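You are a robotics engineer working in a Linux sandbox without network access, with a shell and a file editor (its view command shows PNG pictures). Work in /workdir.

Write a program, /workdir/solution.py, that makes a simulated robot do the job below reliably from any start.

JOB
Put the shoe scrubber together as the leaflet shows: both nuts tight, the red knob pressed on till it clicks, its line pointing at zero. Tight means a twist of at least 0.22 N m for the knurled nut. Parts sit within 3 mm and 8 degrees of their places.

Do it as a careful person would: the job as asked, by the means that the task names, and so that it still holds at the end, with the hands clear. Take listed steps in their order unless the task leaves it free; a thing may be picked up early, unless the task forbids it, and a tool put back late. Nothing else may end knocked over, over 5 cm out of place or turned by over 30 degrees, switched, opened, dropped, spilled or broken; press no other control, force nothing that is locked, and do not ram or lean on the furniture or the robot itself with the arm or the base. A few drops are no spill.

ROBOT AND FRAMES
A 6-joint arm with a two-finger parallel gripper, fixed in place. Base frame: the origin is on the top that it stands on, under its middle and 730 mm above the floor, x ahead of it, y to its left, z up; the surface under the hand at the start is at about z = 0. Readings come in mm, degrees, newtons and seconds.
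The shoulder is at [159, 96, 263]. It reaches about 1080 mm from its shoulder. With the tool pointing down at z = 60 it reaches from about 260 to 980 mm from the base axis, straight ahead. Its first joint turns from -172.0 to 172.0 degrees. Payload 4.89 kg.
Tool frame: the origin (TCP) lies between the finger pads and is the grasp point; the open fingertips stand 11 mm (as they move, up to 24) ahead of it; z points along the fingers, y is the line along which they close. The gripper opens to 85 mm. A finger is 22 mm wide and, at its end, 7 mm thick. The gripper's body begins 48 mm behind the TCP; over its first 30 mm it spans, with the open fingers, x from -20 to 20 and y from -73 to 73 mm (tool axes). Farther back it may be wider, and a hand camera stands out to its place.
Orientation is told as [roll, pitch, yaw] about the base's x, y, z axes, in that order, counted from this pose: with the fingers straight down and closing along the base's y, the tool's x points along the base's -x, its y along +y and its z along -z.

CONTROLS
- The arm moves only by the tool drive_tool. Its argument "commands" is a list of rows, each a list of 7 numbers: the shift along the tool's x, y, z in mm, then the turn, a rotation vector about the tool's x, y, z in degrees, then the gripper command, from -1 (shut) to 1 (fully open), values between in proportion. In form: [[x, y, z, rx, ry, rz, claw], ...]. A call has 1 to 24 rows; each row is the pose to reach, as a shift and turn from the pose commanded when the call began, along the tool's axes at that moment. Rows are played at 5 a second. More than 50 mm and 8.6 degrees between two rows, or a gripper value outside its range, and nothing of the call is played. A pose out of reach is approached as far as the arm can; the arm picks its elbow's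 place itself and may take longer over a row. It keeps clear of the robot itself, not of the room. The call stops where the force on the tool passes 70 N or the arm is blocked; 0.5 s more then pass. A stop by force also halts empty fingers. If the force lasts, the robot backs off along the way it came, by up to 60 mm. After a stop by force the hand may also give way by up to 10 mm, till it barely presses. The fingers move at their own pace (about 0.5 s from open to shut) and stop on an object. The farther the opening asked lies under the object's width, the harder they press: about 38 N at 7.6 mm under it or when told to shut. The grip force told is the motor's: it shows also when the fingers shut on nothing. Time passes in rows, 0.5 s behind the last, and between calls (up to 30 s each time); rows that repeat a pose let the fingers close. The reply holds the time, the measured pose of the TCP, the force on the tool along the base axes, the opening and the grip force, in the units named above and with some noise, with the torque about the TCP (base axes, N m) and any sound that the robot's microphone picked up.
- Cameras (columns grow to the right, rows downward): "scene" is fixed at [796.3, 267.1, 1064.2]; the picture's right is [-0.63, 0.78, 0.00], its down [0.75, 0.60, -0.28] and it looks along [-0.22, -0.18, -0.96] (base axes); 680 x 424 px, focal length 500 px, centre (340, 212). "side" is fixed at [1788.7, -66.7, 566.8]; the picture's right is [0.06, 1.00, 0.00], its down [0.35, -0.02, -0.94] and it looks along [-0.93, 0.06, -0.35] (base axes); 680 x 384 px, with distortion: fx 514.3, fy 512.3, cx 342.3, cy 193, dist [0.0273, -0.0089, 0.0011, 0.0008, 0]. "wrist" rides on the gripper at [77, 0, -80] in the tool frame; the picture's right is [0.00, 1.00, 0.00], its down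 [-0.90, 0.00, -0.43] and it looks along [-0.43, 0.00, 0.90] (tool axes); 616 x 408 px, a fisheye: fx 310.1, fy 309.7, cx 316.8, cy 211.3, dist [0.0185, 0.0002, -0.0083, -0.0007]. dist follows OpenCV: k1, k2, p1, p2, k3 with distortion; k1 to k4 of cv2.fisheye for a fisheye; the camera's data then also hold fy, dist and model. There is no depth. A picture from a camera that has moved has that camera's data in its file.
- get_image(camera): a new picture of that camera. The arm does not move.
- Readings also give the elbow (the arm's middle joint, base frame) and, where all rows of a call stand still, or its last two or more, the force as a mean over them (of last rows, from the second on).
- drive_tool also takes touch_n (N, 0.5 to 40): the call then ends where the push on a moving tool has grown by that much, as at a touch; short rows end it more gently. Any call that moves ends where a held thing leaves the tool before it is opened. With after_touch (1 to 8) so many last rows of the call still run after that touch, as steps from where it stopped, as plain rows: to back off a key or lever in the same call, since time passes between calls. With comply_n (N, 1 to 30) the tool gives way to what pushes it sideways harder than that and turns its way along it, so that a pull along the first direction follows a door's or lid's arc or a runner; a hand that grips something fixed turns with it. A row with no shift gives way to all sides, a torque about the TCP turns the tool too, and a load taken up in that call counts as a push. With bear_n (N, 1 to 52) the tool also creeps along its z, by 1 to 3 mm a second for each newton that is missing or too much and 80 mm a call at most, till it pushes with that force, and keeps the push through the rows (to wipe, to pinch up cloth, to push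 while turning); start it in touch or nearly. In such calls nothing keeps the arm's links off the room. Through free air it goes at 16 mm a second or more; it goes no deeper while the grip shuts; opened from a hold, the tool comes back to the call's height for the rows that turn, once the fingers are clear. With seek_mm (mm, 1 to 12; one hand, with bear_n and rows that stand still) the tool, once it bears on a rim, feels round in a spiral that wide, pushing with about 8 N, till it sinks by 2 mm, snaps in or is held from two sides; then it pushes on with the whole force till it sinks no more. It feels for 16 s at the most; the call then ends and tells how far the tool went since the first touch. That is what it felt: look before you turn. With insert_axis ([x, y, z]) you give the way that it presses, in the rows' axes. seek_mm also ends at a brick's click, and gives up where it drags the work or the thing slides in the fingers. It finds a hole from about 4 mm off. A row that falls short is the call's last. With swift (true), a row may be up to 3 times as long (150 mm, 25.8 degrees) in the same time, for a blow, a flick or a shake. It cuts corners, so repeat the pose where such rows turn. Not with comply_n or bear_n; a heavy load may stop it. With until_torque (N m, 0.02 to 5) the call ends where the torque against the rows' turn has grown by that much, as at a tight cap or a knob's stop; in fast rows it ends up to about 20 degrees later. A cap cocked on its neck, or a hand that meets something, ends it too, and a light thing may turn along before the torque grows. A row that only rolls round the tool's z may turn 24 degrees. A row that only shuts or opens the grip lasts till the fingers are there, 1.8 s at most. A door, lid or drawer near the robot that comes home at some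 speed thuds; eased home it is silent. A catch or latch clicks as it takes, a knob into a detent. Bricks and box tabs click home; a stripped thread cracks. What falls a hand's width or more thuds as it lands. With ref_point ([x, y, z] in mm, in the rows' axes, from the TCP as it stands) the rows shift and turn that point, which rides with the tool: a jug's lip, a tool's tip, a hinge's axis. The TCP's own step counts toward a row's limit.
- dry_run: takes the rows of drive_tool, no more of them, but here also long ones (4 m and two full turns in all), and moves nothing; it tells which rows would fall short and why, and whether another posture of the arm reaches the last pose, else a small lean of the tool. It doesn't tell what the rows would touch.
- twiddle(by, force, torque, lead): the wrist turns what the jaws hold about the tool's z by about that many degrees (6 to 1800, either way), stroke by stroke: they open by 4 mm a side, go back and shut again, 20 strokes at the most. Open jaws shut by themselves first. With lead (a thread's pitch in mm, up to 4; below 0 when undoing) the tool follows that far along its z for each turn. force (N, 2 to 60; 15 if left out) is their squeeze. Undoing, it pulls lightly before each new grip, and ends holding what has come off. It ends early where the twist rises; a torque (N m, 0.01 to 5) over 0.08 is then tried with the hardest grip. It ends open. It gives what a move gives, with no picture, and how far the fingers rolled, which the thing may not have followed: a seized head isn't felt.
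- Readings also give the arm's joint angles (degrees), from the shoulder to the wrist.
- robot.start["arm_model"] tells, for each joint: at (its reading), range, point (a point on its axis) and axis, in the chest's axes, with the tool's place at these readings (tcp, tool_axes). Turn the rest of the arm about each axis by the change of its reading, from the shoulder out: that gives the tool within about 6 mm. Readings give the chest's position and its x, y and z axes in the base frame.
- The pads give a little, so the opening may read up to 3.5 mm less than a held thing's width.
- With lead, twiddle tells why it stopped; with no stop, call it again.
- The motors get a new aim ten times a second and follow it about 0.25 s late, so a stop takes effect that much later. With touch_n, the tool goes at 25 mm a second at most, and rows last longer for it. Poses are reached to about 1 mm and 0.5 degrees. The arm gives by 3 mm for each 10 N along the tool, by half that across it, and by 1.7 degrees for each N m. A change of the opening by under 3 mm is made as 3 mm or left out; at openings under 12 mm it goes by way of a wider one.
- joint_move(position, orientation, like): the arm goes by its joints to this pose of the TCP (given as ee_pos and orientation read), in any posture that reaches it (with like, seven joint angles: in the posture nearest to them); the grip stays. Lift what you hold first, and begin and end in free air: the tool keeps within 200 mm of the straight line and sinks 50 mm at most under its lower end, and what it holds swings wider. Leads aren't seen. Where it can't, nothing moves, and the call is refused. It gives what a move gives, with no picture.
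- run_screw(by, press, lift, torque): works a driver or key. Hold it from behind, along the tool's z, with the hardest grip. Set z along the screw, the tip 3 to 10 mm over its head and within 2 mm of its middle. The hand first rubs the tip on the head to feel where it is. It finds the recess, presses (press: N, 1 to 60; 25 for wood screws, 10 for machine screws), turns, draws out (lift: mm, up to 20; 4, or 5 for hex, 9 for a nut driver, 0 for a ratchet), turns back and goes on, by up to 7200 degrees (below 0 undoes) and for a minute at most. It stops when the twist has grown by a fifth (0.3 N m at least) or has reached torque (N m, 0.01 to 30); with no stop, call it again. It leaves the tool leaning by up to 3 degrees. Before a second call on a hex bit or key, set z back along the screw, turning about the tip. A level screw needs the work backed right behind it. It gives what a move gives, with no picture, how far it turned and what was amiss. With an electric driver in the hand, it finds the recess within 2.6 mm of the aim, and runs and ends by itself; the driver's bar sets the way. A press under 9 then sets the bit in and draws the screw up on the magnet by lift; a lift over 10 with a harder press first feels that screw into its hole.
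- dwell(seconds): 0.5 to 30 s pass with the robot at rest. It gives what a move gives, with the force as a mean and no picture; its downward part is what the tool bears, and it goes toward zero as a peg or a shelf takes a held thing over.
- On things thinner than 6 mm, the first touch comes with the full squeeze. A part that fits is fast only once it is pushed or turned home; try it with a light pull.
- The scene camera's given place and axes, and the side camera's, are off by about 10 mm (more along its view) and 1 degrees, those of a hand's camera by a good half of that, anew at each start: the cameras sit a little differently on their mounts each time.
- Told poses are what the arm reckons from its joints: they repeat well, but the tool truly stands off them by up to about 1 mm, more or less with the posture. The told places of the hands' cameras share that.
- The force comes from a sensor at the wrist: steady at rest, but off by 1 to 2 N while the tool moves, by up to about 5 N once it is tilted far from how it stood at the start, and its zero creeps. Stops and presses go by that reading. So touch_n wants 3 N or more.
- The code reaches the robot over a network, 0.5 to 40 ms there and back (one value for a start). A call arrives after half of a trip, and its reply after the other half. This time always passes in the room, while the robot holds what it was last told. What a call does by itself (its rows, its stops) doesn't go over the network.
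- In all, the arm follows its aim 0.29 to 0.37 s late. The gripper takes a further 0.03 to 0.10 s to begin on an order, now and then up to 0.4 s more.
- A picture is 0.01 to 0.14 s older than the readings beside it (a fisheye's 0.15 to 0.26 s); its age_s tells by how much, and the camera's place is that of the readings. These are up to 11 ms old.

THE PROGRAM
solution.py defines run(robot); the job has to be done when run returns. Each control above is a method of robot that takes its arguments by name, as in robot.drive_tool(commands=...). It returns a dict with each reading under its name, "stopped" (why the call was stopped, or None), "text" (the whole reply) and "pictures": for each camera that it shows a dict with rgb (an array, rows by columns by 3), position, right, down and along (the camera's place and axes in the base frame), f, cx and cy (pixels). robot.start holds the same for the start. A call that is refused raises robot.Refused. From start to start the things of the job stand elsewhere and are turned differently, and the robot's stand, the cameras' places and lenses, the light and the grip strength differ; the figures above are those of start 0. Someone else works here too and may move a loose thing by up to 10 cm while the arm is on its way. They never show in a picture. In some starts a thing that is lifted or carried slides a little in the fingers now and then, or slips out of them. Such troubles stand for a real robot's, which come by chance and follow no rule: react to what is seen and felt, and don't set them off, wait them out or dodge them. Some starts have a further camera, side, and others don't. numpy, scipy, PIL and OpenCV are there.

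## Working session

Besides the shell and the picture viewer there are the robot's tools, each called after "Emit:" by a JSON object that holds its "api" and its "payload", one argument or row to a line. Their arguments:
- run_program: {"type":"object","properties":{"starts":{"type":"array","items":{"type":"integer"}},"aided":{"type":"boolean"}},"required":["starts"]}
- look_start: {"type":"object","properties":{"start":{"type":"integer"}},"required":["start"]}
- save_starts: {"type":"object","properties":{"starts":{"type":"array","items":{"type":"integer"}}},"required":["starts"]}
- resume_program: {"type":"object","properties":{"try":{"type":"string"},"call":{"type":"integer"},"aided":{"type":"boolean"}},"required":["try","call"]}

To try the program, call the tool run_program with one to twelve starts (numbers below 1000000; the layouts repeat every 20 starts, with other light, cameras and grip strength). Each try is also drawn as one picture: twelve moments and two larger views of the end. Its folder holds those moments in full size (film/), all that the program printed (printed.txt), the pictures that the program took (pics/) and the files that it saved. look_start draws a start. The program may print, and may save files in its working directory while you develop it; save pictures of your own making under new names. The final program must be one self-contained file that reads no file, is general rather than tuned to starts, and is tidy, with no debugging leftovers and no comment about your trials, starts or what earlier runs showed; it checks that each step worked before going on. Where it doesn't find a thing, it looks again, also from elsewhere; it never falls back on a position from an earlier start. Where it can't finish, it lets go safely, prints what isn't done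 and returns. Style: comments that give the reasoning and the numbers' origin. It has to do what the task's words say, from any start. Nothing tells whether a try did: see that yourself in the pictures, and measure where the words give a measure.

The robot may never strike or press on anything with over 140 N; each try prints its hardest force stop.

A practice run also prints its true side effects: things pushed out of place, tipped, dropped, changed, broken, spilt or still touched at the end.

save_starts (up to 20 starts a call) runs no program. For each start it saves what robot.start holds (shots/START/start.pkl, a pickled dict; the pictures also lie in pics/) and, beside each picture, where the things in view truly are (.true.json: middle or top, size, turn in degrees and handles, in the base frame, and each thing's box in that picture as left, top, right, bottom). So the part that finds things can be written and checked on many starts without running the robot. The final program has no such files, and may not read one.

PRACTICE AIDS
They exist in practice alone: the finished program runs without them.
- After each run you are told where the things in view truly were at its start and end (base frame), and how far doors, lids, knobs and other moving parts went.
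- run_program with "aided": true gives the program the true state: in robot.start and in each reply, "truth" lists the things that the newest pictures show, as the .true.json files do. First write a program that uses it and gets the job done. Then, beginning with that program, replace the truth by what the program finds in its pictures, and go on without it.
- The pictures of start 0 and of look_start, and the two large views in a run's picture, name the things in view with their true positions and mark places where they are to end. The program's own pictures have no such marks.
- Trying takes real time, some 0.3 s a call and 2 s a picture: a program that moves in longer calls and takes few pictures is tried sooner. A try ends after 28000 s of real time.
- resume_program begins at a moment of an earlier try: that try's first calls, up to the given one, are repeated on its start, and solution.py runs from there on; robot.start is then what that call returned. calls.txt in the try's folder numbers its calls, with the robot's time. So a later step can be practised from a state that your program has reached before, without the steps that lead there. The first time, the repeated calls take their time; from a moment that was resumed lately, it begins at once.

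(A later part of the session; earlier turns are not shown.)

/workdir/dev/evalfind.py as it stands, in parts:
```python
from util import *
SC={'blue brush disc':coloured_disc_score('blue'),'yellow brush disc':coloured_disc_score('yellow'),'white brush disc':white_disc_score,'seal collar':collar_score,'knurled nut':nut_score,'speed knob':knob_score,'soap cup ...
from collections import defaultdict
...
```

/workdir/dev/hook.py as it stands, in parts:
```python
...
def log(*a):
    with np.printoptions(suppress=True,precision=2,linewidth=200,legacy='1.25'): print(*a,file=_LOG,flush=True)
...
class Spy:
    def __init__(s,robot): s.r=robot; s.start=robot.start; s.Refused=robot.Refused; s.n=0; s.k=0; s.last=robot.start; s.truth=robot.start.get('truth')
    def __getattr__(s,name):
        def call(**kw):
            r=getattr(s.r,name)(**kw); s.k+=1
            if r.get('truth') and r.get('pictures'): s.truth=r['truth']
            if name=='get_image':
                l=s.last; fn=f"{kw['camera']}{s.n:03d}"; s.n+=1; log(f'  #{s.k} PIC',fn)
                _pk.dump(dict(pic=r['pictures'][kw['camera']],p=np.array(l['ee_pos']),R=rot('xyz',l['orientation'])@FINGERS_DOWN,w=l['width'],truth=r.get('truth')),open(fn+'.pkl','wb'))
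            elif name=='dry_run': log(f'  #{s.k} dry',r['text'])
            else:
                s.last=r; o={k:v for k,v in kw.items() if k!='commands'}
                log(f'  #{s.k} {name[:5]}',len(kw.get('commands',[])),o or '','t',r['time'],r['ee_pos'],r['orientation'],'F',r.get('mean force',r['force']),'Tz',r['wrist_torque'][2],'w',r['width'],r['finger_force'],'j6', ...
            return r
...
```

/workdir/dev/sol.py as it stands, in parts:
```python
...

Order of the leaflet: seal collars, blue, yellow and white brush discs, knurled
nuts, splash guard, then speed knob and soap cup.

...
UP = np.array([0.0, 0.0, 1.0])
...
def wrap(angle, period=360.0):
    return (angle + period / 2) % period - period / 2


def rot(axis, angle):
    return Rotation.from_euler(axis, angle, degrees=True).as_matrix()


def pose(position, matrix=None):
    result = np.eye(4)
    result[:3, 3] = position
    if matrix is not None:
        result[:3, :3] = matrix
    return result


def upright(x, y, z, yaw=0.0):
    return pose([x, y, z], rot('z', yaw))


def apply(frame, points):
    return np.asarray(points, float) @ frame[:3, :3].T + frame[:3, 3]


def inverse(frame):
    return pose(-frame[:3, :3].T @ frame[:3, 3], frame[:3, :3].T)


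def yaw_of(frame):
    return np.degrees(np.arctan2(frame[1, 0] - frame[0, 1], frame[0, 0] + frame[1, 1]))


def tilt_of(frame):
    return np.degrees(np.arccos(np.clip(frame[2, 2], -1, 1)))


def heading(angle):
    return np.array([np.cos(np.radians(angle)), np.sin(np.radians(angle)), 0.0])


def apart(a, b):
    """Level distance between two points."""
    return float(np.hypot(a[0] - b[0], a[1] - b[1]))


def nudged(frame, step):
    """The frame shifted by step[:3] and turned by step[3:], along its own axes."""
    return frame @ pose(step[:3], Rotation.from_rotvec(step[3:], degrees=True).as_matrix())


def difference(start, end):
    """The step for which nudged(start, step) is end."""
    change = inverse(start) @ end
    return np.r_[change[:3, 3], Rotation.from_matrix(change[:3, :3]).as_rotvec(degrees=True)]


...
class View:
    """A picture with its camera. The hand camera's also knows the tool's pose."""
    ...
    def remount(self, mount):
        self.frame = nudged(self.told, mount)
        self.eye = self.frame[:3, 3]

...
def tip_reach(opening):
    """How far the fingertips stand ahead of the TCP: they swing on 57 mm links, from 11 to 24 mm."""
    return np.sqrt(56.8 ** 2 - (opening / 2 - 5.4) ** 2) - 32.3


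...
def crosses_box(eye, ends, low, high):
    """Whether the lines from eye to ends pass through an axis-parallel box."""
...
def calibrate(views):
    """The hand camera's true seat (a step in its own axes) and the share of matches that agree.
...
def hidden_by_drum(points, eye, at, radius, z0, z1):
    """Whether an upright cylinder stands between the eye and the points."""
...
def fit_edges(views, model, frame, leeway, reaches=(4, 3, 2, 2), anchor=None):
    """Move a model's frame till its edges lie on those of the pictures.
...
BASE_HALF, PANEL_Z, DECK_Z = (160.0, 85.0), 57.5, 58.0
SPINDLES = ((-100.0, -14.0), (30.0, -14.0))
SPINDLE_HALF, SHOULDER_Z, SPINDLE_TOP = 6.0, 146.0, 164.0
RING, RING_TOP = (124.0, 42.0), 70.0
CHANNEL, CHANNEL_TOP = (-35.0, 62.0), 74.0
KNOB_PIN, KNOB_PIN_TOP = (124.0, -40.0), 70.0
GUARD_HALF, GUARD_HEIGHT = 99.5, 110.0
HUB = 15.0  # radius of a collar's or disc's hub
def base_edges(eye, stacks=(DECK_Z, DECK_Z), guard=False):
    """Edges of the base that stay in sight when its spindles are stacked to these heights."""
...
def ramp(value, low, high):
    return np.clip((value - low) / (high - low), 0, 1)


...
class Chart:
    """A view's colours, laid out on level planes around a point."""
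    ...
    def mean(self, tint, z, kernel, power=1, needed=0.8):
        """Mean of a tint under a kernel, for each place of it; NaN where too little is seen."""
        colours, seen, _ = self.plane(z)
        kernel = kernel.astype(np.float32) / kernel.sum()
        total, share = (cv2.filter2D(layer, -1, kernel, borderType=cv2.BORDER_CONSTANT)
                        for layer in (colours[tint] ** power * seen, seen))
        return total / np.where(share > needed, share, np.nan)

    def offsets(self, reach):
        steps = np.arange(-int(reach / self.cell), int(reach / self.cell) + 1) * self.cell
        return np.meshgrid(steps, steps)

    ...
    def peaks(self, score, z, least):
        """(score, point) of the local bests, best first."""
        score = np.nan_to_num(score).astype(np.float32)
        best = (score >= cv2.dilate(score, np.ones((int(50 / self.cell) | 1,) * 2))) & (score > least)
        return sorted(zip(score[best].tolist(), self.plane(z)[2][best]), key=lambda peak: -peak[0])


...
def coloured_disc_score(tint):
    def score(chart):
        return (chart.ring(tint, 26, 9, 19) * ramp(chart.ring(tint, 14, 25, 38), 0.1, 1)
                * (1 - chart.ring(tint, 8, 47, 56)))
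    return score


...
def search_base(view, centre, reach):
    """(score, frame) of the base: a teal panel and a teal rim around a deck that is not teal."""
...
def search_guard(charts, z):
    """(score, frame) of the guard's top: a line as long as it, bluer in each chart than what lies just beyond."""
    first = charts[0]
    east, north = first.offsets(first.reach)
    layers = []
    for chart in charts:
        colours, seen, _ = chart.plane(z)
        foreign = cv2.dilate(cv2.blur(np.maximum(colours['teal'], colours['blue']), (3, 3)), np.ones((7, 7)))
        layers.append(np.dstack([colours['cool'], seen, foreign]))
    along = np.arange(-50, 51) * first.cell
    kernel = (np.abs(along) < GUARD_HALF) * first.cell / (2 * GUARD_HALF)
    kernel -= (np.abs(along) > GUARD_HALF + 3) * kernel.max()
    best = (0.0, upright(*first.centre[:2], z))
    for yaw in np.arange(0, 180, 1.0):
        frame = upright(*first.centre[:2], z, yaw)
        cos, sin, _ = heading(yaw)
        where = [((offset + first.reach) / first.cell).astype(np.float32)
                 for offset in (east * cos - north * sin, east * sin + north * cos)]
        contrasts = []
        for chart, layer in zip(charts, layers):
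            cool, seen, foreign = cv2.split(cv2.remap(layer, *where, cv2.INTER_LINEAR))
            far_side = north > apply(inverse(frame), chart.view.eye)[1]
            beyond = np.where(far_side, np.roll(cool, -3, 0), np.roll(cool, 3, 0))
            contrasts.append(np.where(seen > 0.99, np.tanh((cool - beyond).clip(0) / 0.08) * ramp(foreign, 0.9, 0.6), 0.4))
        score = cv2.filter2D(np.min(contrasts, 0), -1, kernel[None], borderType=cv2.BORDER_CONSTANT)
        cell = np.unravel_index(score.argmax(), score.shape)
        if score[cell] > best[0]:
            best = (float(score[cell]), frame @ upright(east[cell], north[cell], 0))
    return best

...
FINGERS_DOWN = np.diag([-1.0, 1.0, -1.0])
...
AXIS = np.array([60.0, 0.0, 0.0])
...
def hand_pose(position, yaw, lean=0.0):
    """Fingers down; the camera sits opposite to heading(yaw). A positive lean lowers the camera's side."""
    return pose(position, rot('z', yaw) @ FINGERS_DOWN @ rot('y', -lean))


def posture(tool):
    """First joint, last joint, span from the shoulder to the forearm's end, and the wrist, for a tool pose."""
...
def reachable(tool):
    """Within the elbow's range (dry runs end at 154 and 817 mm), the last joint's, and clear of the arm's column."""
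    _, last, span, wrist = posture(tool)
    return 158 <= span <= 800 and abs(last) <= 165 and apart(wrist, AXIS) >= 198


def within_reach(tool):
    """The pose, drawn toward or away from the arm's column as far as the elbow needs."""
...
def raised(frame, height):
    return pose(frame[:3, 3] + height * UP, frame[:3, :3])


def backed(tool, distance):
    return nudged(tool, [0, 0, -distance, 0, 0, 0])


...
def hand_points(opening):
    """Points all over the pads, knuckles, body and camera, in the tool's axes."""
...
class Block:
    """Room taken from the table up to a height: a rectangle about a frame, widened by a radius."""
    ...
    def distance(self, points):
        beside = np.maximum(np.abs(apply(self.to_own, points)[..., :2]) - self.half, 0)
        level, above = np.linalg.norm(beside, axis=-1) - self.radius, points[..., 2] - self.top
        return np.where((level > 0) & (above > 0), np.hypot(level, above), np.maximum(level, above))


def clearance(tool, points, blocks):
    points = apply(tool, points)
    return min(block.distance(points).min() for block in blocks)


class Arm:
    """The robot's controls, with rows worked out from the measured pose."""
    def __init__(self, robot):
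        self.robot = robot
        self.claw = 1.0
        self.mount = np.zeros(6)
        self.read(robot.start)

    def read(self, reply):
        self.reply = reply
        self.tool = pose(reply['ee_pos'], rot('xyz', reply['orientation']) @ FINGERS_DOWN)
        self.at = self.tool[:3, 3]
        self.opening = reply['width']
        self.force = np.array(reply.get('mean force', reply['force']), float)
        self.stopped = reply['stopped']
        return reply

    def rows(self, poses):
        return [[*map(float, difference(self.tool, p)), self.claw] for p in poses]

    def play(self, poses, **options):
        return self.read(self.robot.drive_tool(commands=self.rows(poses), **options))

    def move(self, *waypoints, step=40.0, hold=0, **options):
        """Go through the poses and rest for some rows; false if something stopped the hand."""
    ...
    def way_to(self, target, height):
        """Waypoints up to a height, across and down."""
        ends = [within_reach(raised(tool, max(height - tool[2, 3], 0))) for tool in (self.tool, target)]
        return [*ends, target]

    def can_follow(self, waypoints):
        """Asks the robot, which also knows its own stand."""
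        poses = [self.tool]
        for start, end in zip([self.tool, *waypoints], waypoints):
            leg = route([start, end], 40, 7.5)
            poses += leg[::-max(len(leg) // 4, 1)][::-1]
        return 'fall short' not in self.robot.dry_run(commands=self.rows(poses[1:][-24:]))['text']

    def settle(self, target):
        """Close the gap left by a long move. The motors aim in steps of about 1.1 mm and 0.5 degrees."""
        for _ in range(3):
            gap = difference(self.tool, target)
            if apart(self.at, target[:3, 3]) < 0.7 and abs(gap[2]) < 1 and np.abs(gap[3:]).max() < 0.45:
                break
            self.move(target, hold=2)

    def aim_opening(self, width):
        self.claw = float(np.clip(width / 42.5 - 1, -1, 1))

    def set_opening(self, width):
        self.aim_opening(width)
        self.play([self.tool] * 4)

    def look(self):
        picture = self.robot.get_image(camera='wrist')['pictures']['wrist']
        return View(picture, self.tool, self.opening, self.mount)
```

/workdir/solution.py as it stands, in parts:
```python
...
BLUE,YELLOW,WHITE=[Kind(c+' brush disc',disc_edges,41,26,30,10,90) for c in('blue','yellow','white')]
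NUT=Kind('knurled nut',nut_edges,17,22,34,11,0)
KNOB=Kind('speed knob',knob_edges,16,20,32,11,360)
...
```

```bash
cd /workdir; cat > src/g_bench.py <<'E'


# ------------------------------------------------------------------ what stands where

TRAVEL_Z = 235.0  # TCP height at which a hanging disc passes 20 mm over the nuts
SURVEY_Z = 330.0  # the fingertips pass 40 mm over the leaflet, the tallest thing on the table
TRAY_RIM = 12.0


class Trouble(Exception):
    """A step went wrong in a way that another attempt may mend."""


class Unfinished(Exception):
    """The job cannot go on."""


class Kind:
    """A sort of part. It is gripped at a width, to a depth under its top, and fits again after each period."""

    def __init__(self, name, edges, score, radius, height, width, depth, period=None):
        self.name, self.edges, self.score = name, edges, score
        self.radius, self.height, self.width, self.depth, self.period = radius, height, width, depth, period


COLLAR = Kind('seal collar', collar_edges, collar_score, 25, 14, 30, 8, 90)
BLUE = Kind('blue brush disc', disc_edges, coloured_disc_score('blue'), 41, 26, 30, 10, 90)
YELLOW = Kind('yellow brush disc', disc_edges, coloured_disc_score('yellow'), 41, 26, 30, 10, 90)
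WHITE = Kind('white brush disc', disc_edges, white_disc_score, 41, 26, 30, 10, 90)
NUT = Kind('knurled nut', nut_edges, nut_score, 17, 22, 34, 11)
KNOB = Kind('speed knob', knob_edges, knob_score, 16, 20, 32, 11, 360)
CUP = Kind('soap cup', cup_edges, cup_score, 21, 46, 42, 18)
GUARD = Kind('splash guard', guard_edges, None, 2, GUARD_HEIGHT, 4, 25, 180)
# Where two kinds seem to stand in one place, the one with the more telling colours is right.
ROUND_KINDS = (BLUE, YELLOW, CUP, KNOB, NUT, WHITE, COLLAR)


class Part:
    def __init__(self, kind, frame, score=1.0, views=()):
        self.kind, self.frame, self.score, self.views = kind, frame, score, list(views)
        self.at = frame[:3, 3]

    def block(self):
        return Block(self.frame, self.at[2], self.kind.radius, (GUARD_HALF if self.kind is GUARD else 0, 0))


def fit_part(kind, views, frame, leeway, reaches=(5, 4, 3, 2)):
    """The best fit of a part whose turn is not yet known."""
    turns = range(0, kind.period, 15) if kind.period in (90, 360) else [0]
    return max((fit_edges(views, kind.edges, frame @ upright(0, 0, 0, turn), leeway, reaches) for turn in turns),
               key=lambda fit: fit.share)


def facing_yaw(point):
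    """The hand's yaw with the last joint in the middle of its range."""
    return posture(hand_pose(point, 0))[0]


def at_radius(point, low, high):
    """The point on the table, moved toward or away from the arm's column till it lies between two radii."""
    radius = apart(point, AXIS)
    return AXIS + (np.array([*point[:2], 0]) - AXIS) * np.clip(radius, low, high) / radius


class Bench:
    """What is known of the table, and the looking that keeps it up to date."""

    def __init__(self, arm):
        self.arm = arm
        self.base = None
        self.stacks = [DECK_Z, DECK_Z]
        self.guard_in = False
        self.loose = []

    def blocks(self, without=None, spindle=None):
        """All that the hand has to keep clear of, but for the part or the spindle that it works on."""
        blocks = [part.block() for part in self.loose if part is not without]
        blocks.append(Block(self.base, CHANNEL_TOP, 0, BASE_HALF) if spindle is None else Block(self.base, 0))
        for index, (at, top) in enumerate(zip(SPINDLES, self.stacks)):
            if index != spindle:
                frame = self.base @ upright(*at, 0)
                blocks += [Block(frame, top, WHITE.radius), Block(frame, NUT_TOP, NUT.radius if top > 140 else 9)]
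        if self.guard_in:
            blocks.append(Block(self.base @ upright(*CHANNEL, 0), DECK_Z + GUARD_HEIGHT, 3, (GUARD_HALF, 0)))
        return blocks

    def look_from(self, tool, height=SURVEY_Z):
        self.arm.travel(tool, height)
        return self.arm.look()

    def look_down_on(self, spot, aside=0.0):
        # At 290 mm the camera, which sits behind the fingers, is still clear of the arm's column.
        spot = at_radius(spot, 290, 1000)
        yaw = facing_yaw(spot)
        return self.look_from(within_reach(hand_pose(spot + aside * heading(yaw + 90) + SURVEY_Z * UP, yaw)))

    def base_model(self, carried=None):
        """The base's edges, less those behind a part in the fingers."""
        def edges(eye):
            found = base_edges(eye, self.stacks, self.guard_in)
            if carried is None:
                return found
            kind, own = carried.kind, inverse(self.base) @ carried.frame
            if kind is GUARD:
                to_guard = inverse(own)
                hidden = crosses_box(apply(to_guard, eye), apply(to_guard, found[:, :3]),
                                     [-GUARD_HALF - 1, -3, -GUARD_HEIGHT], [GUARD_HALF + 1, 3, 0])
            else:
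                shoulder = own[2, 3] - (kind.height / 2 if kind.period == 90 else 0)
                hidden = hidden_by_drum(found[:, :3], eye, own[:2, 3], kind.radius + 3, own[2, 3] - kind.height, shoulder)
            return found[~hidden]
        return edges

    def fit_base(self, views, guess, play=0.01):
        """The best fit near a guess from the colour search, which is good to about 6 mm and 3 degrees."""
        starts = [nudged(guess, [x, y, 0, 0, 0, turn]) for x, y, turn in
                  ((0, 0, 0), (5, 0, 0), (-5, 0, 0), (0, 5, 0), (0, -5, 0), (0, 0, 3), (0, 0, -3))]
        leeway = [8, 8, 1 + 8 * play, play, play, 4]
        return max((fit_edges(views, self.base_model(), start, leeway, (7, 5, 4, 3, 2)) for start in starts),
                   key=lambda fit: fit.share)

    def find_base(self):
        """Find the base roughly, in the scene camera's pictures or by sweeping the hand camera over the table."""
        sweep = [AXIS + 520 * heading(bearing) for bearing in (0, 50, -50, 100, -100)]
        for spot in [None, None, *sweep]:
            views = [self.arm.look_at_scene(), self.arm.look() if spot is None else self.look_down_on(spot)]
            _, guess = max((search_base(view, view.at_height(view.eye + view.frame[:3, 2], 0), reach)
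                            for view, reach in zip(views, (700, 450))), key=lambda found: found[0])
            view = self.look_down_on(guess[:3, 3])
            score, guess = search_base(view, guess[:3, 3], 350)
            # The camera's seat is not known yet, so the base may seem raised and tilted.
            fit = self.fit_base([view], guess, play=1.0)
            log('find_base', score, fit.at, fit.yaw, fit.share, fit.count)  # DEV
            if score > 0.4 and fit.share > 0.45:
                self.base = upright(*fit.at[:2], 0, fit.yaw)
                return
        raise Unfinished('the scrubber base was not found')

    def calibrate_camera(self):
        """Picture the base from all round, with turns, shifts and leans, and work out the camera's seat."""
        middle = at_radius(self.base[:3, 3], 380, 720)
        yaw = facing_yaw(middle)
        stations = ((0, 0, 0, 0, 300), (-75, 0, 0, -50, 260), (-145, 15, 0, 0, 245), (-20, -18, 0, 0, 245),
                    (70, 18, 0, 50, 245), (145, 0, 0, 0, 260), (60, -10, 40, 0, 230))
        views = []
        for twist in (0, 12):
            for turn, lean, ahead, aside, z in stations:
                at = middle + ahead * heading(yaw) + aside * heading(yaw + 90) + z * UP
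                views.append(self.look_from(within_reach(hand_pose(at, yaw + turn + twist, lean)), 0))
            self.arm.mount, agreeing = calibrate(views)
            for view in views:
                view.remount(self.arm.mount)
            fit = self.fit_base(views, search_base(views[0], self.base[:3, 3], 350)[1])
            log('mount', self.arm.mount, agreeing, 'base', fit.at, fit.yaw, fit.share)  # DEV
            if agreeing > 200 and fit.share > 0.6:
                self.base = fit.frame
                return
        raise Unfinished('the hand camera could not be calibrated')

    def follow_base(self, view, carried=None):
        """Bring the base's place up to date from a close picture; it stands loose and may have shifted."""
        fit = fit_edges([view], self.base_model(carried), self.base, [1.5, 1.5, 0.3, 0.03, 0.03, 0.4])
        log('follow_base', difference(self.base, fit.frame)[[0, 1, 2, 5]], round(fit.share, 2), fit.count)  # DEV
        if fit.count < 25:
            return
        if fit.share < 0.5:
            raise Trouble('the base is not where it was')
        self.base = upright(*fit.at, fit.yaw)

    def refind_base(self):
        for _ in range(2):
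            views = [self.look_down_on(self.base[:3, 3], aside) for aside in (-45, 45)]
            guesses = [self.base] + [search_base(view, self.base[:3, 3], 350)[1] for view in views]
            fit = max((self.fit_base(views, guess) for guess in guesses), key=lambda fit: fit.share)
            log('refind_base', fit.at, fit.yaw, fit.share, fit.count)  # DEV
            if fit.share > 0.5:
                self.base = upright(*fit.at, fit.yaw)
                return
            self.find_base()
        raise Unfinished('the scrubber base was lost from sight')

    def may_lie_at(self, point):
        return 150 < apart(point, AXIS) < 1060 and Block(self.base, 999, 0, BASE_HALF).distance(point) > 8

    def survey(self, spot):
        """The parts around a spot. Two pictures must agree, which rules out the leaflet's and the floor's shapes."""
        views = [self.look_down_on(spot, aside) for aside in (-45, 45)]
        charts = [Chart(view, spot, 260) for view in views]
        seen = []
        for kind in ROUND_KINDS:
            # Parts stand on the table or, 4 mm higher, on a tray.
            for score, point in charts[0].peaks(np.minimum(*map(kind.score, charts)), kind.height + 2, 0.3):
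                free = all(apart(point, part.at) > kind.radius + part.kind.radius - 10 for part in seen)
                if free and self.may_lie_at(point):
                    fit = fit_part(kind, views, upright(*point), [3, 3, 3, 0.01, 0.01, 6], (3, 2, 2))
                    log('  seen', kind.name, round(score, 2), point[:2], 'fit', fit.at, round(fit.share, 2), TRUTH(kind, fit))  # DEV
                    if fit.share > 0.4 and -4 < fit.at[2] - kind.height < 10:
                        seen.append(Part(kind, fit.frame, score * fit.share, views))
        score, frame = search_guard(charts, GUARD_HEIGHT + 4)
        if score > 0.45 and self.may_lie_at(frame[:3, 3]):
            fit = fit_edges(views, guard_edges, frame, [5, 5, 3, 0.01, 0.01, 3], (5, 4, 3, 2))
            log('  seen guard', round(score, 2), 'fit', fit.at, round(fit.share, 2), TRUTH(GUARD, fit))  # DEV
            if fit.share > 0.5:
                seen.append(Part(GUARD, fit.frame, score, views))
        self.loose = seen + [part for part in self.loose if apart(part.at, spot) > 140
                             and all(apart(part.at, other.at) > 30 for other in seen)]
        return seen

    def spots_for(self, kind):
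        """Places to look for a part: where it was seen, where the scene camera suggests, then all round the base."""
        middle = self.base[:3, 3]
        yield from [part.at for part in sorted(self.loose, key=lambda part: -part.score) if part.kind is kind]
        chart = Chart(self.arm.look_at_scene(), middle, 750)
        wood = np.nan_to_num(chart.mean('wood', 0, np.hypot(*chart.offsets(150)) < 150, needed=0.2))

        def on_table(point):
            column, row = np.clip((point[:2] - middle[:2] + chart.reach) / chart.cell, 0, len(wood) - 1).astype(int)
            return wood[row, column] > 0.15 and self.may_lie_at(point)

        def hints(sort):
            return [(score, point) for score, point in chart.peaks(sort.score(chart), 0, 0.4) if on_table(point)]

        # Parts lie together, so a hint beside a brightly coloured part is the likelier one.
        coloured = [point for sort in (BLUE, YELLOW, CUP, KNOB, NUT) for _, point in hints(sort)]
        if kind is not GUARD:
            ranked = sorted(hints(kind), key=lambda hint: -hint[0] - 0.15 * sum(apart(hint[1], p) < 170 for p in coloured))
            yield from [point for _, point in ranked[:3]]
        yield from coloured
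        rings = [middle + radius * heading(bearing) for radius, step in ((260, 45), (500, 30)) for bearing in range(0, 360, step)]
        yield from filter(on_table, rings)

    def find(self, kind):
        visited = []
        for spot in self.spots_for(kind):
            if all(apart(spot, other) > 90 for other in visited):
                visited.append(spot)
                found = [part for part in self.survey(spot) if part.kind is kind]
                if found:
                    return max(found, key=lambda part: part.score - apart(part.at, spot) / 1000)
        raise Trouble(f'no {kind.name} was found')
E
cat > src/h_job.py <<'E'


# ------------------------------------------------------------------ the job

class Seat:
    """A part's place on the base. All heights are those of the part's top, but for the entry that it passes.

    Under `caught` the part is past whatever could catch it; at `release` it is let go.
    """

    def __init__(self, kind, at, entry, home, caught, release=None, spindle=None):
        self.kind, self.at, self.home, self.caught, self.spindle = kind, at, home, caught, spindle
        self.hover = entry + kind.height + 10
        self.release = home if release is None else release

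    def places(self, z):
        """The ways that the part may stand there, in the base's frame."""
        return [upright(*self.at, z, yaw) for yaw in range(0, 360, self.kind.period or 15)]


def at_height(frame, z):
    return raised(frame, z - frame[2, 3])


def grip_pose(part, yaw, lean):
    kind = part.kind
    depth, shift = kind.depth, np.zeros(3)
    if kind.period == 90:
        # A leaning finger's corner must stay above the flange under the hub.
        depth -= max(11 * np.sin(np.radians(abs(lean))) - 1.5, 0)
    elif kind is GUARD:
        # 20 mm off its middle, the camera sees the guard's end.
        shift = -20 * heading(yaw - yaw_of(part.frame))
    else:
        depth = np.clip(part.at[2] - TRAY_RIM - 1.5, 6, depth)
    return part.frame @ backed(hand_pose(shift - depth * UP, yaw - yaw_of(part.frame), lean), tip_reach(kind.width))


def awkwardness(tool, points, blocks):
    """Cost of a working pose: for coming within 20 mm of things, and a little for twisting the last joint."""
    if not (reachable(tool) and reachable(raised(tool, 35))):
        return np.inf
    return 3 * max(20 - clearance(tool, points, blocks), 0) + abs(posture(tool)[1]) / 20


class Job:
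    def __init__(self, robot):
        self.arm = Arm(robot)
        self.bench = Bench(self.arm)
        self.held = None  # the carried part's frame in the tool's
        self.taken_from = None
        self.bad_yaws = []

    # ---- taking a part

    def best_place(self, seat, held):
        """(cost, place in the base's frame) of the handiest way to seat a part held like this."""
        points, blocks = hand_points(seat.kind.width + 12), self.bench.blocks(spindle=-1 if seat.spindle is None else seat.spindle)
        return min(((awkwardness(self.bench.base @ place @ inverse(held), points, blocks), place)
                    for place in seat.places(seat.release)), key=lambda option: option[0])

    def choose_grip(self, part, seat):
        """The grip that is handiest both here and at the seat. Very near or far parts need a lean."""
        kind = part.kind
        points, blocks = hand_points(kind.width + 22), self.bench.blocks(without=part)
        yaws = yaw_of(part.frame) + np.array([0, 180]) if kind is GUARD else np.arange(0, 360, 15)
        options = []
        for lean in (0, 6, -6, 12, -12, 18, -18, 24, -24, 29, -29):
            for yaw in yaws:
                grip = grip_pose(part, yaw, lean)
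                cost = 3 * abs(lean) + 60 * sum(abs(wrap(yaw - bad, 180)) < 40 for bad in self.bad_yaws)
                cost += awkwardness(grip, points, blocks) if reachable(backed(grip, 40)) else np.inf
                if cost < min([option[0] for option in options], default=1000) + 80:
                    options.append((cost + self.best_place(seat, inverse(grip) @ part.frame)[0], yaw, lean))
        for cost, yaw, lean in sorted(options)[:25]:
            grip = grip_pose(part, yaw, lean)
            if cost < np.inf and self.arm.can_follow(self.arm.way_to(within_reach(backed(grip, 110)), TRAVEL_Z) + [grip]):
                log('grip', kind.name, round(cost), yaw, lean)  # DEV
                return yaw, lean
        raise Trouble(f'the {kind.name} is out of reach')

    def measure(self, part, views):
        """The part's pose from close pictures. It stands upright unless it rests on something, like a tray's rim."""
        kind = part.kind
        turn = 0.01 if kind.period is None else 6
        fit = fit_part(kind, views, part.frame, [3, 3, 3, 0.01, 0.01, turn])
        tilted = fit_edges(views, kind.edges, fit.frame, [3, 3, 3, 8, 8, turn], (5, 4, 3, 2, 2))
        log('measure', fit.at, round(fit.yaw, 1), round(fit.share, 2), 'tilted', round(tilt_of(tilted.frame), 1), round(tilted.share, 2), TRUTH(kind, fit))  # DEV
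        if tilt_of(tilted.frame) > 4 and tilted.share > fit.share + 0.06:
            fit = tilted
        if fit.share < 0.5:
            raise Trouble(f'the {kind.name} is not where it was')
        part.frame, part.at = fit.frame, fit.at

    def take(self, part, seat):
        arm, bench, kind = self.arm, self.bench, part.kind
        grip = grip_pose(part, *self.choose_grip(part, seat))
        # One picture from aside and one from just above the grip: their rays cross at about 20 degrees.
        stations = [within_reach(nudged(grip, [x, y, -110, 0, 0, 0])) for x, y in ((0, 50), (0, -50), (-50, 0), (0, 0))]
        station = next((tool for tool in stations if clearance(tool, hand_points(85), bench.blocks()) > 15
                        and arm.can_follow(arm.way_to(tool, TRAVEL_Z))), stations[-1])
        views = [bench.look_from(station, TRAVEL_Z)]
        self.measure(part, views + part.views)
        yaw, lean = self.choose_grip(part, seat)
        grip = grip_pose(part, yaw, lean)
        arm.aim_opening(kind.width + 22)
        turning = np.abs(difference(arm.tool, grip)[3:]).max() > 20
        arm.travel(within_reach(backed(grip, 100)), TRAVEL_Z if turning else 0, hold=0)
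        views.append(bench.look_from(backed(grip, kind.depth + 22), 0))
        self.measure(part, views)
        grip = grip_pose(part, yaw, lean)
        if not arm.move(grip, step=5, touch_n=10):
            self.bad_yaws.append(yaw)
            raise Trouble(f'a finger met something beside the {kind.name}')
        arm.settle(grip)
        arm.grip(kind.width)
        bench.loose = [other for other in bench.loose if other is not part]
        self.held, self.taken_from = inverse(arm.tool) @ part.frame, part.frame
        # Leaving along the fingers also draws a disc out from under the robot's stand.
        away = raised(arm.tool, 40) if kind is GUARD else backed(arm.tool, 50)
        arm.travel(within_reach(away), 0, step=12)
        self.measure_held(kind, arm.look())

    def measure_held(self, kind, view):
        """See how the part sits in the fingers: mostly as it was taken, but it may have slid."""
        expected = view.tool @ self.held
        turn = 0.01 if kind.period is None else 3
        fit = fit_edges([view], kind.edges, expected, [1, 1, 0.25, 0.1, 0.1, turn])
        slid = max((fit_edges([view], kind.edges, view.tool @ pose([x, 0, z], rot('y', pitch)) @ self.held,
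                              [3, 3, 3, 5, 5, 2 * turn], (8, 6, 4, 3, 2, 2))
                    for x, z, pitch in ((0, 0, 0), (0, 3, 0), (3, 0, 0), (-3, 0, 0), (0, 0, 8), (0, 0, -8))),
                   key=lambda trial: trial.share)
        log('held', difference(view.tool, fit.frame @ inverse(self.held)), round(fit.share, 2), 'slid', difference(view.tool, slid.frame @ inverse(self.held)), round(slid.share, 2), TRUTH(kind, fit))  # DEV
        if slid.share > fit.share + 0.15:
            fit = slid
        if fit.share < 0.4:
            raise Trouble(f'the {kind.name} sits badly in the fingers')
        self.held = inverse(view.tool) @ fit.frame

    def part_top(self):
        return (self.arm.tool @ self.held)[2, 3]

    def tool_for(self, place, z):
        """The tool pose that has the carried part at a place on the base, its top at the height z."""
        return self.bench.base @ at_height(place, z) @ inverse(self.held)

    def let_go(self, kind):
        self.arm.release(kind.width + 14)
        self.held = None

    # ---- seating a part

    def carry(self, seat):
        """Bring the part over its seat, correcting for the base's place and for its own in the fingers."""
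        arm, bench, kind = self.arm, self.bench, seat.kind
        cost, place = self.best_place(seat, self.held)
        if cost == np.inf:
            raise Trouble(f'the seat of the {kind.name} is out of reach')
        passing = max(NUT_TOP + 20 + kind.height, seat.hover)
        height = max(self.tool_for(place, passing)[2, 3], TRAVEL_Z)
        for z in (passing, seat.hover):
            arm.travel(self.tool_for(place, z), height if z == passing else 0)
            view = arm.look()
            self.measure_held(kind, view)
            bench.follow_base(view, Part(kind, view.tool @ self.held))
        arm.settle(self.tool_for(place, seat.hover))
        return place

    def feed(self, seat, place):
        """Lower the part into its seat. Where it catches, lift it a little and try just beside."""
        arm, kind = self.arm, seat.kind
        if kind is GUARD:
            tries = [(0, 0, 0), (0, 0, 0), (0, 1.2, 0), (0, -1.2, 0)] + [(side * x, 0, 0) for x in (2.5, 5, 8) for side in (1, -1)]
        else:
            # The chamfers take up about 1 mm and 4 degrees.
            tries = [(0, 0, 0), (0, 0, 0)] + [(*1.3 * heading(bearing)[:2], 0) for bearing in (0, 180, 90, 270)]
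            tries += [(0, 0, 5), (0, 0, -5)] if kind.period else []
            tries += [(*2.2 * heading(bearing)[:2], 0) for bearing in (45, 225, 135, 315)]
        touch = 12 if kind.period == 90 else 6
        for number, (x, y, turn) in enumerate(tries):
            aim = place @ upright(x, y, 0, turn)
            if number:
                arm.move(self.tool_for(aim, self.part_top() + 3), hold=2)
            arm.move(self.tool_for(aim, seat.caught - 6), step=3, touch_n=touch) if seat.caught - 6 > seat.release else \
                arm.move(self.tool_for(aim, seat.release - 2), step=2.5, touch_n=touch)
            log('feed', (round(x, 1), round(y, 1), turn), difference(self.bench.base @ at_height(place, 0), arm.tool @ self.held)[[0, 1, 2, 5]], bool(arm.stopped))  # DEV
            if self.part_top() < seat.caught:
                break
        else:
            raise Trouble(f'the {kind.name} would not go into its seat')
        # Go on from where the seat has drawn the part to.
        aim = inverse(self.bench.base) @ arm.tool @ self.held
        aim = upright(*aim[:3, 3], yaw_of(aim))
        for _ in range(3):
            if self.part_top() < seat.release + 1.5:
                break
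            arm.move(self.tool_for(aim, seat.release - 2), step=4, touch_n=touch)
            log('lower', self.part_top(), bool(arm.stopped))  # DEV

    def look_at_seat(self, seat, turn=0.0):
        """The part's fit at its seat, from a picture taken straight over it."""
        arm, bench, kind = self.arm, self.bench, seat.kind
        z = max(TRAVEL_Z, arm.at[2]) if seat.spindle is not None or kind is GUARD else seat.home + 70
        arm.travel(within_reach(at_height(arm.tool, z)), 0)
        view = arm.look()

        def edges(eye):
            found = kind.edges(eye)
            if kind.period != 90:
                return found
            spindle = hidden_by_drum(found[:, :3], eye, (0, 0), 9.5, 0, SPINDLE_TOP - seat.home)
            return found[~spindle & (np.hypot(found[:, 0], found[:, 1]) > 12)]

        fit = fit_edges([view], edges, bench.base @ upright(*seat.at, seat.home), [0.7, 0.7, 3, 0.1, 0.1, 5 if kind is KNOB else 0.1])
        log('seated', kind.name, difference(bench.base @ upright(*seat.at, seat.home), fit.frame)[[0, 1, 2, 5]], round(fit.share, 2), fit.count, TRUTH(kind, fit))  # DEV
        return fit

    def screw_down(self, seat):
        arm = self.arm
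        top = self.part_top()
        self.let_go(NUT)
        yaw = yaw_of(arm.tool @ pose([0, 0, 0], FINGERS_DOWN))

        def centre(z):
            nut = Part(NUT, self.bench.base @ upright(*seat.at, z))
            grip = grip_pose(nut, yaw, 0)
            arm.move(grip, step=5, hold=2)
            arm.settle(grip)

        yaw = facing_yaw(arm.at)
        for turn in range(9):
            centre(max(top - THREAD_PITCH * turn, seat.home))
            if arm.twiddle(360, 0.2, THREAD_PITCH):
                break
        for _ in range(6):
            centre(seat.home)
            zero = arm.twist
            arm.grip(NUT.width)
            before = arm.twist - zero
            arm.play([nudged(arm.tool, [0, 0, 0, 0, 0, angle]) for angle in range(1, 25)], until_torque=max(0.42 - before, 0.1))
            twist = 0.42 if arm.stopped else arm.twist - zero
            log('tighten', turn, round(before, 2), twist, arm.stopped and arm.stopped[:20])  # DEV
            arm.release(NUT.width + 14)
            if twist > 0.32:
                return
        raise Trouble('the nut would not come tight')

    def press_home(self, seat):
        arm = self.arm
        self.let_go(KNOB)
        above = at_height(arm.tool, seat.home + 50)
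        arm.travel(above, 0)
        arm.set_opening(0)
        knob = self.bench.base @ upright(*seat.at, seat.home)
        tips = nudged(pose(knob[:3, 3], above[:3, :3]), [0, 0, -tip_reach(0), 0, 0, 0])
        arm.move(raised(tips, 10))
        arm.move(raised(tips, -4), step=2, touch_n=5)
        pushed = 0
        while 'snap' not in arm.heard and arm.force[2] < 55 and pushed < 26:
            arm.play([raised(arm.tool, -2)] * 3)
            pushed += 2
            log('press', pushed, arm.at, arm.force, arm.heard)  # DEV
        arm.play([raised(arm.tool, pushed + 10)] * 2)

    def fit(self, seat):
        self.bad_yaws = []
        self.arm.set_opening(85) if self.arm.opening < 80 and 0 else self.arm.aim_opening(85)
        self.take(self.bench.find(seat.kind), seat)
        self.arm.heard = ''
        self.feed(seat, self.carry(seat))
        if seat.kind is NUT:
            self.screw_down(seat)
        elif seat.kind is KNOB:
            self.press_home(seat)
        else:
            self.let_go(seat.kind)
        self.held = None
        self.look_at_seat(seat)

    def make_room(self):
        """Draw the base a little outward if it stands too near for the hand to work upright over it."""
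        arm, bench = self.arm, self.bench
        seats = apply(bench.base, [[*at, 0] for at in (*SPINDLES, CHANNEL)])
        nearest = min(seats, key=lambda point: apart(point, AXIS))
        # Parts count as in place within 50 mm, so the shift stays well under that.
        shift = (at_radius(nearest, 212, np.inf) - nearest) * [1, 1, 0]
        if np.linalg.norm(shift) < 3:
            return
        shift *= min(1, 44 / np.linalg.norm(shift))
        at = max(SPINDLES, key=lambda at: apart(apply(bench.base, [*at, 0]), AXIS))
        grips = [bench.base @ hand_pose([*at, 140], yaw) for yaw in range(0, 360, 90)]
        grip = min(grips, key=lambda tool: abs(posture(tool)[1]))
        arm.aim_opening(45)
        arm.travel(at_height(grip, 200), TRAVEL_Z)
        arm.move(grip, step=5, touch_n=10)
        arm.grip(2 * SPINDLE_HALF)
        arm.move(pose(arm.at + shift, arm.tool[:3, :3]), step=3, hold=3)
        arm.release(45)
        bench.base = pose(bench.base[:3, 3] + shift, bench.base[:3, :3])
        arm.aim_opening(85)
        bench.refind_base()

    def assemble(self):
        bench = self.bench
        bench.find_base()
        bench.calibrate_camera()
        self.make_room()
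        for kind in (COLLAR, BLUE, YELLOW, WHITE):
            for index, at in enumerate(SPINDLES):
                home = bench.stacks[index] + kind.height
                self.fit(Seat(kind, at, SPINDLE_TOP, home, SHOULDER_Z + kind.height - 7, max(home, 106), index))
                bench.stacks[index] = home
        for index, at in enumerate(SPINDLES):
            self.fit(Seat(NUT, at, SPINDLE_TOP, NUT_TOP, 181.5, 179.5, index))
        self.fit(Seat(GUARD, CHANNEL, CHANNEL_TOP, DECK_Z + GUARD_HEIGHT, DECK_Z + GUARD_HEIGHT + 5))
        bench.guard_in = True
        self.fit(Seat(KNOB, KNOB_PIN, KNOB_PIN_TOP, 80, 84))
        self.fit(Seat(CUP, RING, RING_TOP, PANEL_Z + CUP.height, PANEL_Z + CUP.height + 4))
        self.arm.aim_opening(85)
        bench.look_down_on(bench.base[:3, 3])


def run(robot):
    robot = Spy(robot)  # DEV
    Job(robot).assemble()
E
python3 - <<'E'
s=open('src/f_arm.py').read()
s=s.replace('''        self.mount = np.zeros(6)
        self.read(robot.start)
''','''        self.mount = np.zeros(6)
        self.gripped = None  # the opening on the part that is held
        self.heard = ''
        self.read(robot.start)
''')
s=s.replace('''        self.stopped = reply['stopped']
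        return reply
''','''        self.twist = reply['wrist_torque'][2]
        self.stopped = reply['stopped']
        self.heard += str(reply.get('heard', ''))
        if self.gripped is not None and self.opening < max(self.gripped - 8, 1.5):
            self.gripped = None
            raise Trouble('the part slipped out of the fingers')
''')
s=s.replace("        self.reply = reply\n","        self.reply = reply  # DEV\n")
s=s.replace("        return self.read(self.robot.drive_tool(commands=self.rows(poses), **options))","        self.read(self.robot.drive_tool(commands=self.rows(poses), **options))")
s=s.replace('''        return [*ends, target]
''','''        return [*ends, target]

    def travel(self, target, height, step=40.0, hold=3):
        """Go to a pose through free air, by way of a height."""
        if not self.move(*(self.way_to(target, height) if height else [target]), step=step, hold=hold):
            raise Trouble('the hand was stopped on its way')
        if np.linalg.norm(self.at - target[:3, 3]) > 6:
            raise Trouble('the hand fell short of its aim')
''')
s=s.replace('''    def look(self):
''','''    def grip(self, width):
        """Shut the fingers on a thing of this width. The pads give, so the opening may read 3.5 mm less."""
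        self.set_opening(0)
        if not max(width - 4, 1.5) < self.opening < width + 2.5:
            raise Trouble(f'the fingers shut to {self.opening} mm instead of {width}')
        self.gripped = self.opening

    def release(self, width):
        self.gripped = None
        self.set_opening(width)

    def twiddle(self, angle, torque, lead):
        """Spin a nut with a light squeeze; true if its twist rose."""
        self.read(self.robot.twiddle(by=angle, force=15, torque=torque, lead=lead))
        self.aim_opening(self.opening)
        return bool(self.stopped)

    def look_at_scene(self):
        return View(self.robot.get_image(camera='scene')['pictures']['scene'])

    def look(self):
''')
open('src/f_arm.py','w').write(s)
s=open('src/d_models.py').read()
s=s.replace("GUARD_HALF, GUARD_HEIGHT =","NUT_TOP, THREAD_PITCH = 172.0, 1.25\nGUARD_HALF, GUARD_HEIGHT =")
open('src/d_models.py','w').write(s)
s=open('src/e_find.py').read()
s=s.replace("            'cool':","            'wood': ramp(u, 0.06, 0.14) * ramp(v, 0.12, 0.2),\n            'cool':").replace("ramp(foreign, 0.9, 0.6), 0.4))","ramp(foreign, 0.9, 0.6), 0.3))")
open('src/e_find.py','w').write(s)
s=open('dev/hook.py').read()
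s=s.replace("s.truth=robot.start.get('truth')","s.truth=robot.start.get('truth'); globals()['_SPY']=s")
s=s.replace("elif name=='dry_run': log(f'  #{s.k} dry',r['text'])","elif name=='dry_run': log(f'  #{s.k} dry',r['text'][:150])")
s=s.replace("{k:v for k,v in r.items() if k not in _STD} or ''","{k:v for k,v in r.items() if k not in _STD and not k.startswith('stopped')} or ''").replace("('STOP '+r['stopped'])","('STOP '+r['stopped'][:90])")
s+='''def TRUTH(kind,fit):
    T=[t for t in (_SPY.truth or []) if t['name']==kind.name]
    if not T: return ''
    t=min(T,key=lambda t:apart(t['centre'],fit.at)); top=np.array(t['centre'])+[0,0,kind.height/2]
    return 'ERR %s yaw %.0f tilt %s'%(np.round(fit.at-top,1),wrap(fit.yaw-t['yaw'],kind.period) if kind.period else 0,t['tilt'])
'''
open('dev/hook.py','w').write(s)
E
cat > dev/build.sh <<'E'
#!/bin/bash
# dev/sol.py: library with DEV lines; solution.py: dev build (default) or clean final build ("final")
cd /workdir; cat src/*.py > dev/sol.py
if [ "$1" = final ]; then grep -v '  # DEV$' dev/sol.py > solution.py; else cat dev/sol.py dev/hook.py $1 > solution.py; fi
E
bash dev/build.sh; python3 -m py_compile solution.py
```

```text
(no output)
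```

Emit:
{"api": "run_program", "payload": {
  "starts": [21,38,35],
  "aided": true
}}

```text
start 21: the program crashed; ended at 110 s after 71 calls; force stops 0; side effects: none; picture: runs/017_start21/film.png
truly, at the start (base frame, mm): scrubber base middle [609.0, 43.0, 82.0], turned 126.0 degrees; seal collar middle [418.0, 195.0, 11.0], turned 145.0 degrees; blue brush disc middle [844.0, -250.0, 17.0], turned 150.0 degrees; yellow brush disc middle [834.0, -103.0, 17.0], turned 130.0 degrees; white brush disc middle [338.0, 139.0, 17.0], turned 155.0 degrees; seal collar middle [471.0, 248.0, 11.0], turned 120.0 degrees; blue brush disc middle [263.0, 214.0, 17.0], turned 120.0 degrees; yellow brush disc middle [765.0, -179.0, 17.0], turned 143.0 degrees; white brush disc middle [912.0, -174.0, 17.0], turned 116.0 degrees; splash guard middle [742.0, -282.0, 59.0], turned 138.0 degrees; soap cup middle [317.0, 296.0, 27.0], turned 135.0 degrees; knurled nut middle [367.0, 246.0, 15.0], turned 135.0 degrees; knurled nut middle [420.0, 299.0, 15.0], turned 135.0 degrees; speed knob middle [349.0, 431.0, 10.0], turned 66.0 degrees; shoe scrubber leaflet middle [357.0, -168.0, 133.0], turned 136.0 degrees; dark parts tray middle [355.0, 231.0, 6.0], turned 135.0 degrees
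truly, at the end (base frame, mm): scrubber base middle [609.0, 43.0, 82.0], turned 126.0 degrees; seal collar middle [679.0, -30.0, 65.0], turned 37.0 degrees; blue brush disc middle [844.0, -250.0, 17.0], turned 150.0 degrees; yellow brush disc middle [834.0, -103.0, 17.0], turned 130.0 degrees; white brush disc middle [338.0, 139.0, 17.0], turned 155.0 degrees; seal collar middle [603.0, 76.0, 65.0], turned 126.0 degrees; blue brush disc middle [263.0, 214.0, 17.0], turned 120.0 degrees; yellow brush disc middle [765.0, -179.0, 17.0], turned 143.0 degrees; white brush disc middle [912.0, -174.0, 17.0], turned 116.0 degrees; splash guard middle [742.0, -282.0, 59.0], turned 138.0 degrees; soap cup middle [317.0, 296.0, 27.0], turned 135.0 degrees; knurled nut middle [367.0, 246.0, 15.0], turned 135.0 degrees; knurled nut middle [420.0, 299.0, 15.0], turned 135.0 degrees; speed knob middle [349.0, 431.0, 10.0], turned 66.0 degrees; dark parts tray middle [355.0, 231.0, 6.0], turned 135.0 degrees; shoe scrubber leaflet middle [357.0, -168.0, 133.0], turned 136.0 degrees
Traceback (most recent call last):
  File "solution.py", line 1393, in run
    Job(robot).assemble()
    ~~~~~~~~~~~~~~~~~~~^^
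  File "solution.py", line 1379, in assemble
    self.fit(Seat(kind, at, SPINDLE_TOP, home, SHOULDER_Z + kind.height - 7, max(home, 106), index))
    ~~~~~~~~^^^^^^^^^^^^^^^^^^^^^^^^^^^^^^^^^^^^^^^^^^^^^^^^^^^^^^^^^^^^^^^^^^^^^^^^^^^^^^^^^^^^^^^^
  File "solution.py", line 1336, in fit
    self.take(self.bench.find(seat.kind), seat)
              ~~~~~~~~~~~~~~~^^^^^^^^^^^
  File "solution.py", line 1065, in find
    found = [part for part in self.survey(spot) if part.kind is kind]
                              ~~~~~~~~~~~^^^^^^
  File "solution.py", line 1015, in survey
    views = [self.look_down_on(spot, aside) for aside in (-45, 45)]
             ~~~~~~~~~~~~~~~~~^^^^^^^^^^^^^
  File "solution.py", line 923, in look_down_on
    return self.look_from(within_reach(hand_pose(spot + aside * heading(yaw + 90) + SURVEY_Z * UP, yaw)))
           ~~~~~~~~~~~~~~^^^^^^^^^^^^^^^^^^^^^^^^^^^^^^^^^^^^^^^^^^^^^^^^^^^^^^^^^^^^^^^^^^^^^^^^^^^^^^^^
  File "solution.py", line 916, in look_from
    self.arm.travel(tool, height)
    ~~~~~~~~~~~~~~~^^^^^^^^^^^^^^
  File "solution.py", line 779, in travel
    raise Trouble('the hand was stopped on its way')
<run_path>.Trouble: the hand was stopped on its way

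start 38: the program crashed; ended at 75 s after 44 calls; force stops 0; side effects: scrub seal1 is still touched; picture: runs/017_start38/film.png
truly, at the start (base frame, mm): scrubber base middle [324.0, 39.0, 82.0], turned -8.0 degrees; seal collar middle [317.0, -190.0, 11.0], turned -80.0 degrees; blue brush disc middle [346.0, 460.0, 17.0], turned -79.0 degrees; yellow brush disc middle [243.0, 355.0, 17.0], turned -99.0 degrees; white brush disc middle [413.0, -207.0, 17.0], turned -70.0 degrees; seal collar middle [242.0, -190.0, 11.0], turned -105.0 degrees; blue brush disc middle [413.0, -313.0, 17.0], turned -105.0 degrees; yellow brush disc middle [345.0, 354.0, 17.0], turned -86.0 degrees; white brush disc middle [244.0, 461.0, 17.0], turned -113.0 degrees; splash guard middle [437.0, 406.0, 59.0], turned -91.0 degrees; soap cup middle [317.0, -333.0, 27.0], turned -90.0 degrees; knurled nut middle [317.0, -262.0, 15.0], turned -90.0 degrees; knurled nut middle [242.0, -262.0, 15.0], turned -90.0 degrees; speed knob middle [102.0, -310.0, 10.0], turned 165.0 degrees; dark brush tray middle [325.0, 407.0, 9.0], turned -91.0 degrees; pink t-shirt middle [649.0, 413.0, 46.0], its own corners (two of the hem, then the upper outer ends) [[747.0, 371.0, 2.0], [715.0, 390.0, 2.0], [746.0, 453.0, 31.0], [744.0, 439.0, 4.0]], the middle of its top edge [590.0, 435.0, 79.0], 12% lying open
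truly, at the end (base frame, mm): scrubber base middle [350.0, 48.0, 82.0], turned -5.0 degrees; seal collar middle [317.0, -190.0, 11.0], turned -80.0 degrees; blue brush disc middle [346.0, 460.0, 17.0], turned -79.0 degrees; yellow brush disc middle [243.0, 355.0, 17.0], turned -99.0 degrees; white brush disc middle [413.0, -207.0, 17.0], turned -70.0 degrees; seal collar middle [252.0, -189.0, 60.0], turned -105.0 degrees; blue brush disc middle [413.0, -313.0, 17.0], turned -105.0 degrees; yellow brush disc middle [345.0, 354.0, 17.0], turned -86.0 degrees; white brush disc middle [244.0, 461.0, 17.0], turned -113.0 degrees; splash guard middle [437.0, 406.0, 59.0], turned -91.0 degrees; soap cup middle [317.0, -333.0, 27.0], turned -90.0 degrees; knurled nut middle [317.0, -262.0, 15.0], turned -90.0 degrees; knurled nut middle [242.0, -262.0, 15.0], turned -90.0 degrees; speed knob middle [102.0, -310.0, 10.0], turned 165.0 degrees; dark parts tray middle [335.0, -260.0, 6.0], turned -90.0 degrees; shoe scrubber leaflet middle [650.0, 29.0, 133.0], turned -94.0 degrees
Traceback (most recent call last):
  File "solution.py", line 1393, in run
    Job(robot).assemble()
    ~~~~~~~~~~~~~~~~~~~^^
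  File "solution.py", line 1379, in assemble
    self.fit(Seat(kind, at, SPINDLE_TOP, home, SHOULDER_Z + kind.height - 7, max(home, 106), index))
    ~~~~~~~~^^^^^^^^^^^^^^^^^^^^^^^^^^^^^^^^^^^^^^^^^^^^^^^^^^^^^^^^^^^^^^^^^^^^^^^^^^^^^^^^^^^^^^^^
  File "solution.py", line 1338, in fit
    self.feed(seat, self.carry(seat))
                    ~~~~~~~~~~^^^^^^
  File "solution.py", line 1226, in carry
    raise Trouble(f'the seat of the {kind.name} is out of reach')
<run_path>.Trouble: the seat of the seal collar is out of reach

start 35: the program crashed; ended at 2 s after 3 calls; force stops 0; side effects: none; picture: runs/017_start35/film.png
truly, at the start (base frame, mm): scrubber base middle [167.0, -517.0, 82.0], turned -25.0 degrees; seal collar middle [267.0, -740.0, 11.0], turned -80.0 degrees; blue brush disc middle [295.0, -148.0, 17.0], turned -76.0 degrees; yellow brush disc middle [197.0, -258.0, 17.0], turned -96.0 degrees; white brush disc middle [363.0, -757.0, 17.0], turned -70.0 degrees; seal collar middle [192.0, -740.0, 11.0], turned -105.0 degrees; blue brush disc middle [363.0, -863.0, 17.0], turned -105.0 degrees; yellow brush disc middle [299.0, -254.0, 17.0], turned -83.0 degrees; white brush disc middle [193.0, -152.0, 17.0], turned -110.0 degrees; splash guard middle [389.0, -198.0, 59.0], turned -88.0 degrees; soap cup middle [267.0, -883.0, 27.0], turned -90.0 degrees; knurled nut middle [267.0, -812.0, 15.0], turned -90.0 degrees; knurled nut middle [167.0, -853.0, 15.0], turned 45.0 degrees; speed knob middle [35.0, -888.0, 10.0], turned 16.0 degrees
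truly, at the end (base frame, mm): scrubber base middle [167.0, -517.0, 82.0], turned -25.0 degrees; seal collar middle [267.0, -740.0, 11.0], turned -80.0 degrees; blue brush disc middle [295.0, -148.0, 17.0], turned -76.0 degrees; yellow brush disc middle [197.0, -258.0, 17.0], turned -96.0 degrees; white brush disc middle [363.0, -757.0, 17.0], turned -70.0 degrees; seal collar middle [192.0, -740.0, 11.0], turned -105.0 degrees; blue brush disc middle [363.0, -863.0, 17.0], turned -105.0 degrees; yellow brush disc middle [299.0, -254.0, 17.0], turned -83.0 degrees; white brush disc middle [193.0, -152.0, 17.0], turned -110.0 degrees; splash guard middle [389.0, -198.0, 59.0], turned -88.0 degrees; soap cup middle [267.0, -883.0, 27.0], turned -90.0 degrees; knurled nut middle [267.0, -812.0, 15.0], turned -90.0 degrees; knurled nut middle [167.0, -853.0, 15.0], turned 45.0 degrees; speed knob middle [35.0, -888.0, 10.0], turned 16.0 degrees
Traceback (most recent call last):
  File "solution.py", line 1393, in run
    Job(robot).assemble()
    ~~~~~~~~~~~~~~~~~~~^^
  File "solution.py", line 1373, in assemble
    bench.find_base()
    ~~~~~~~~~~~~~~~^^
  File "solution.py", line 957, in find_base
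    view = self.look_down_on(guess[:3, 3])
  File "solution.py", line 923, in look_down_on
    return self.look_from(within_reach(hand_pose(spot + aside * heading(yaw + 90) + SURVEY_Z * UP, yaw)))
           ~~~~~~~~~~~~~~^^^^^^^^^^^^^^^^^^^^^^^^^^^^^^^^^^^^^^^^^^^^^^^^^^^^^^^^^^^^^^^^^^^^^^^^^^^^^^^^
  File "solution.py", line 916, in look_from
    self.arm.travel(tool, height)
    ~~~~~~~~~~~~~~~^^^^^^^^^^^^^^
  File "solution.py", line 781, in travel
    raise Trouble('the hand fell short of its aim')
<run_path>.Trouble: the hand fell short of its aim
```

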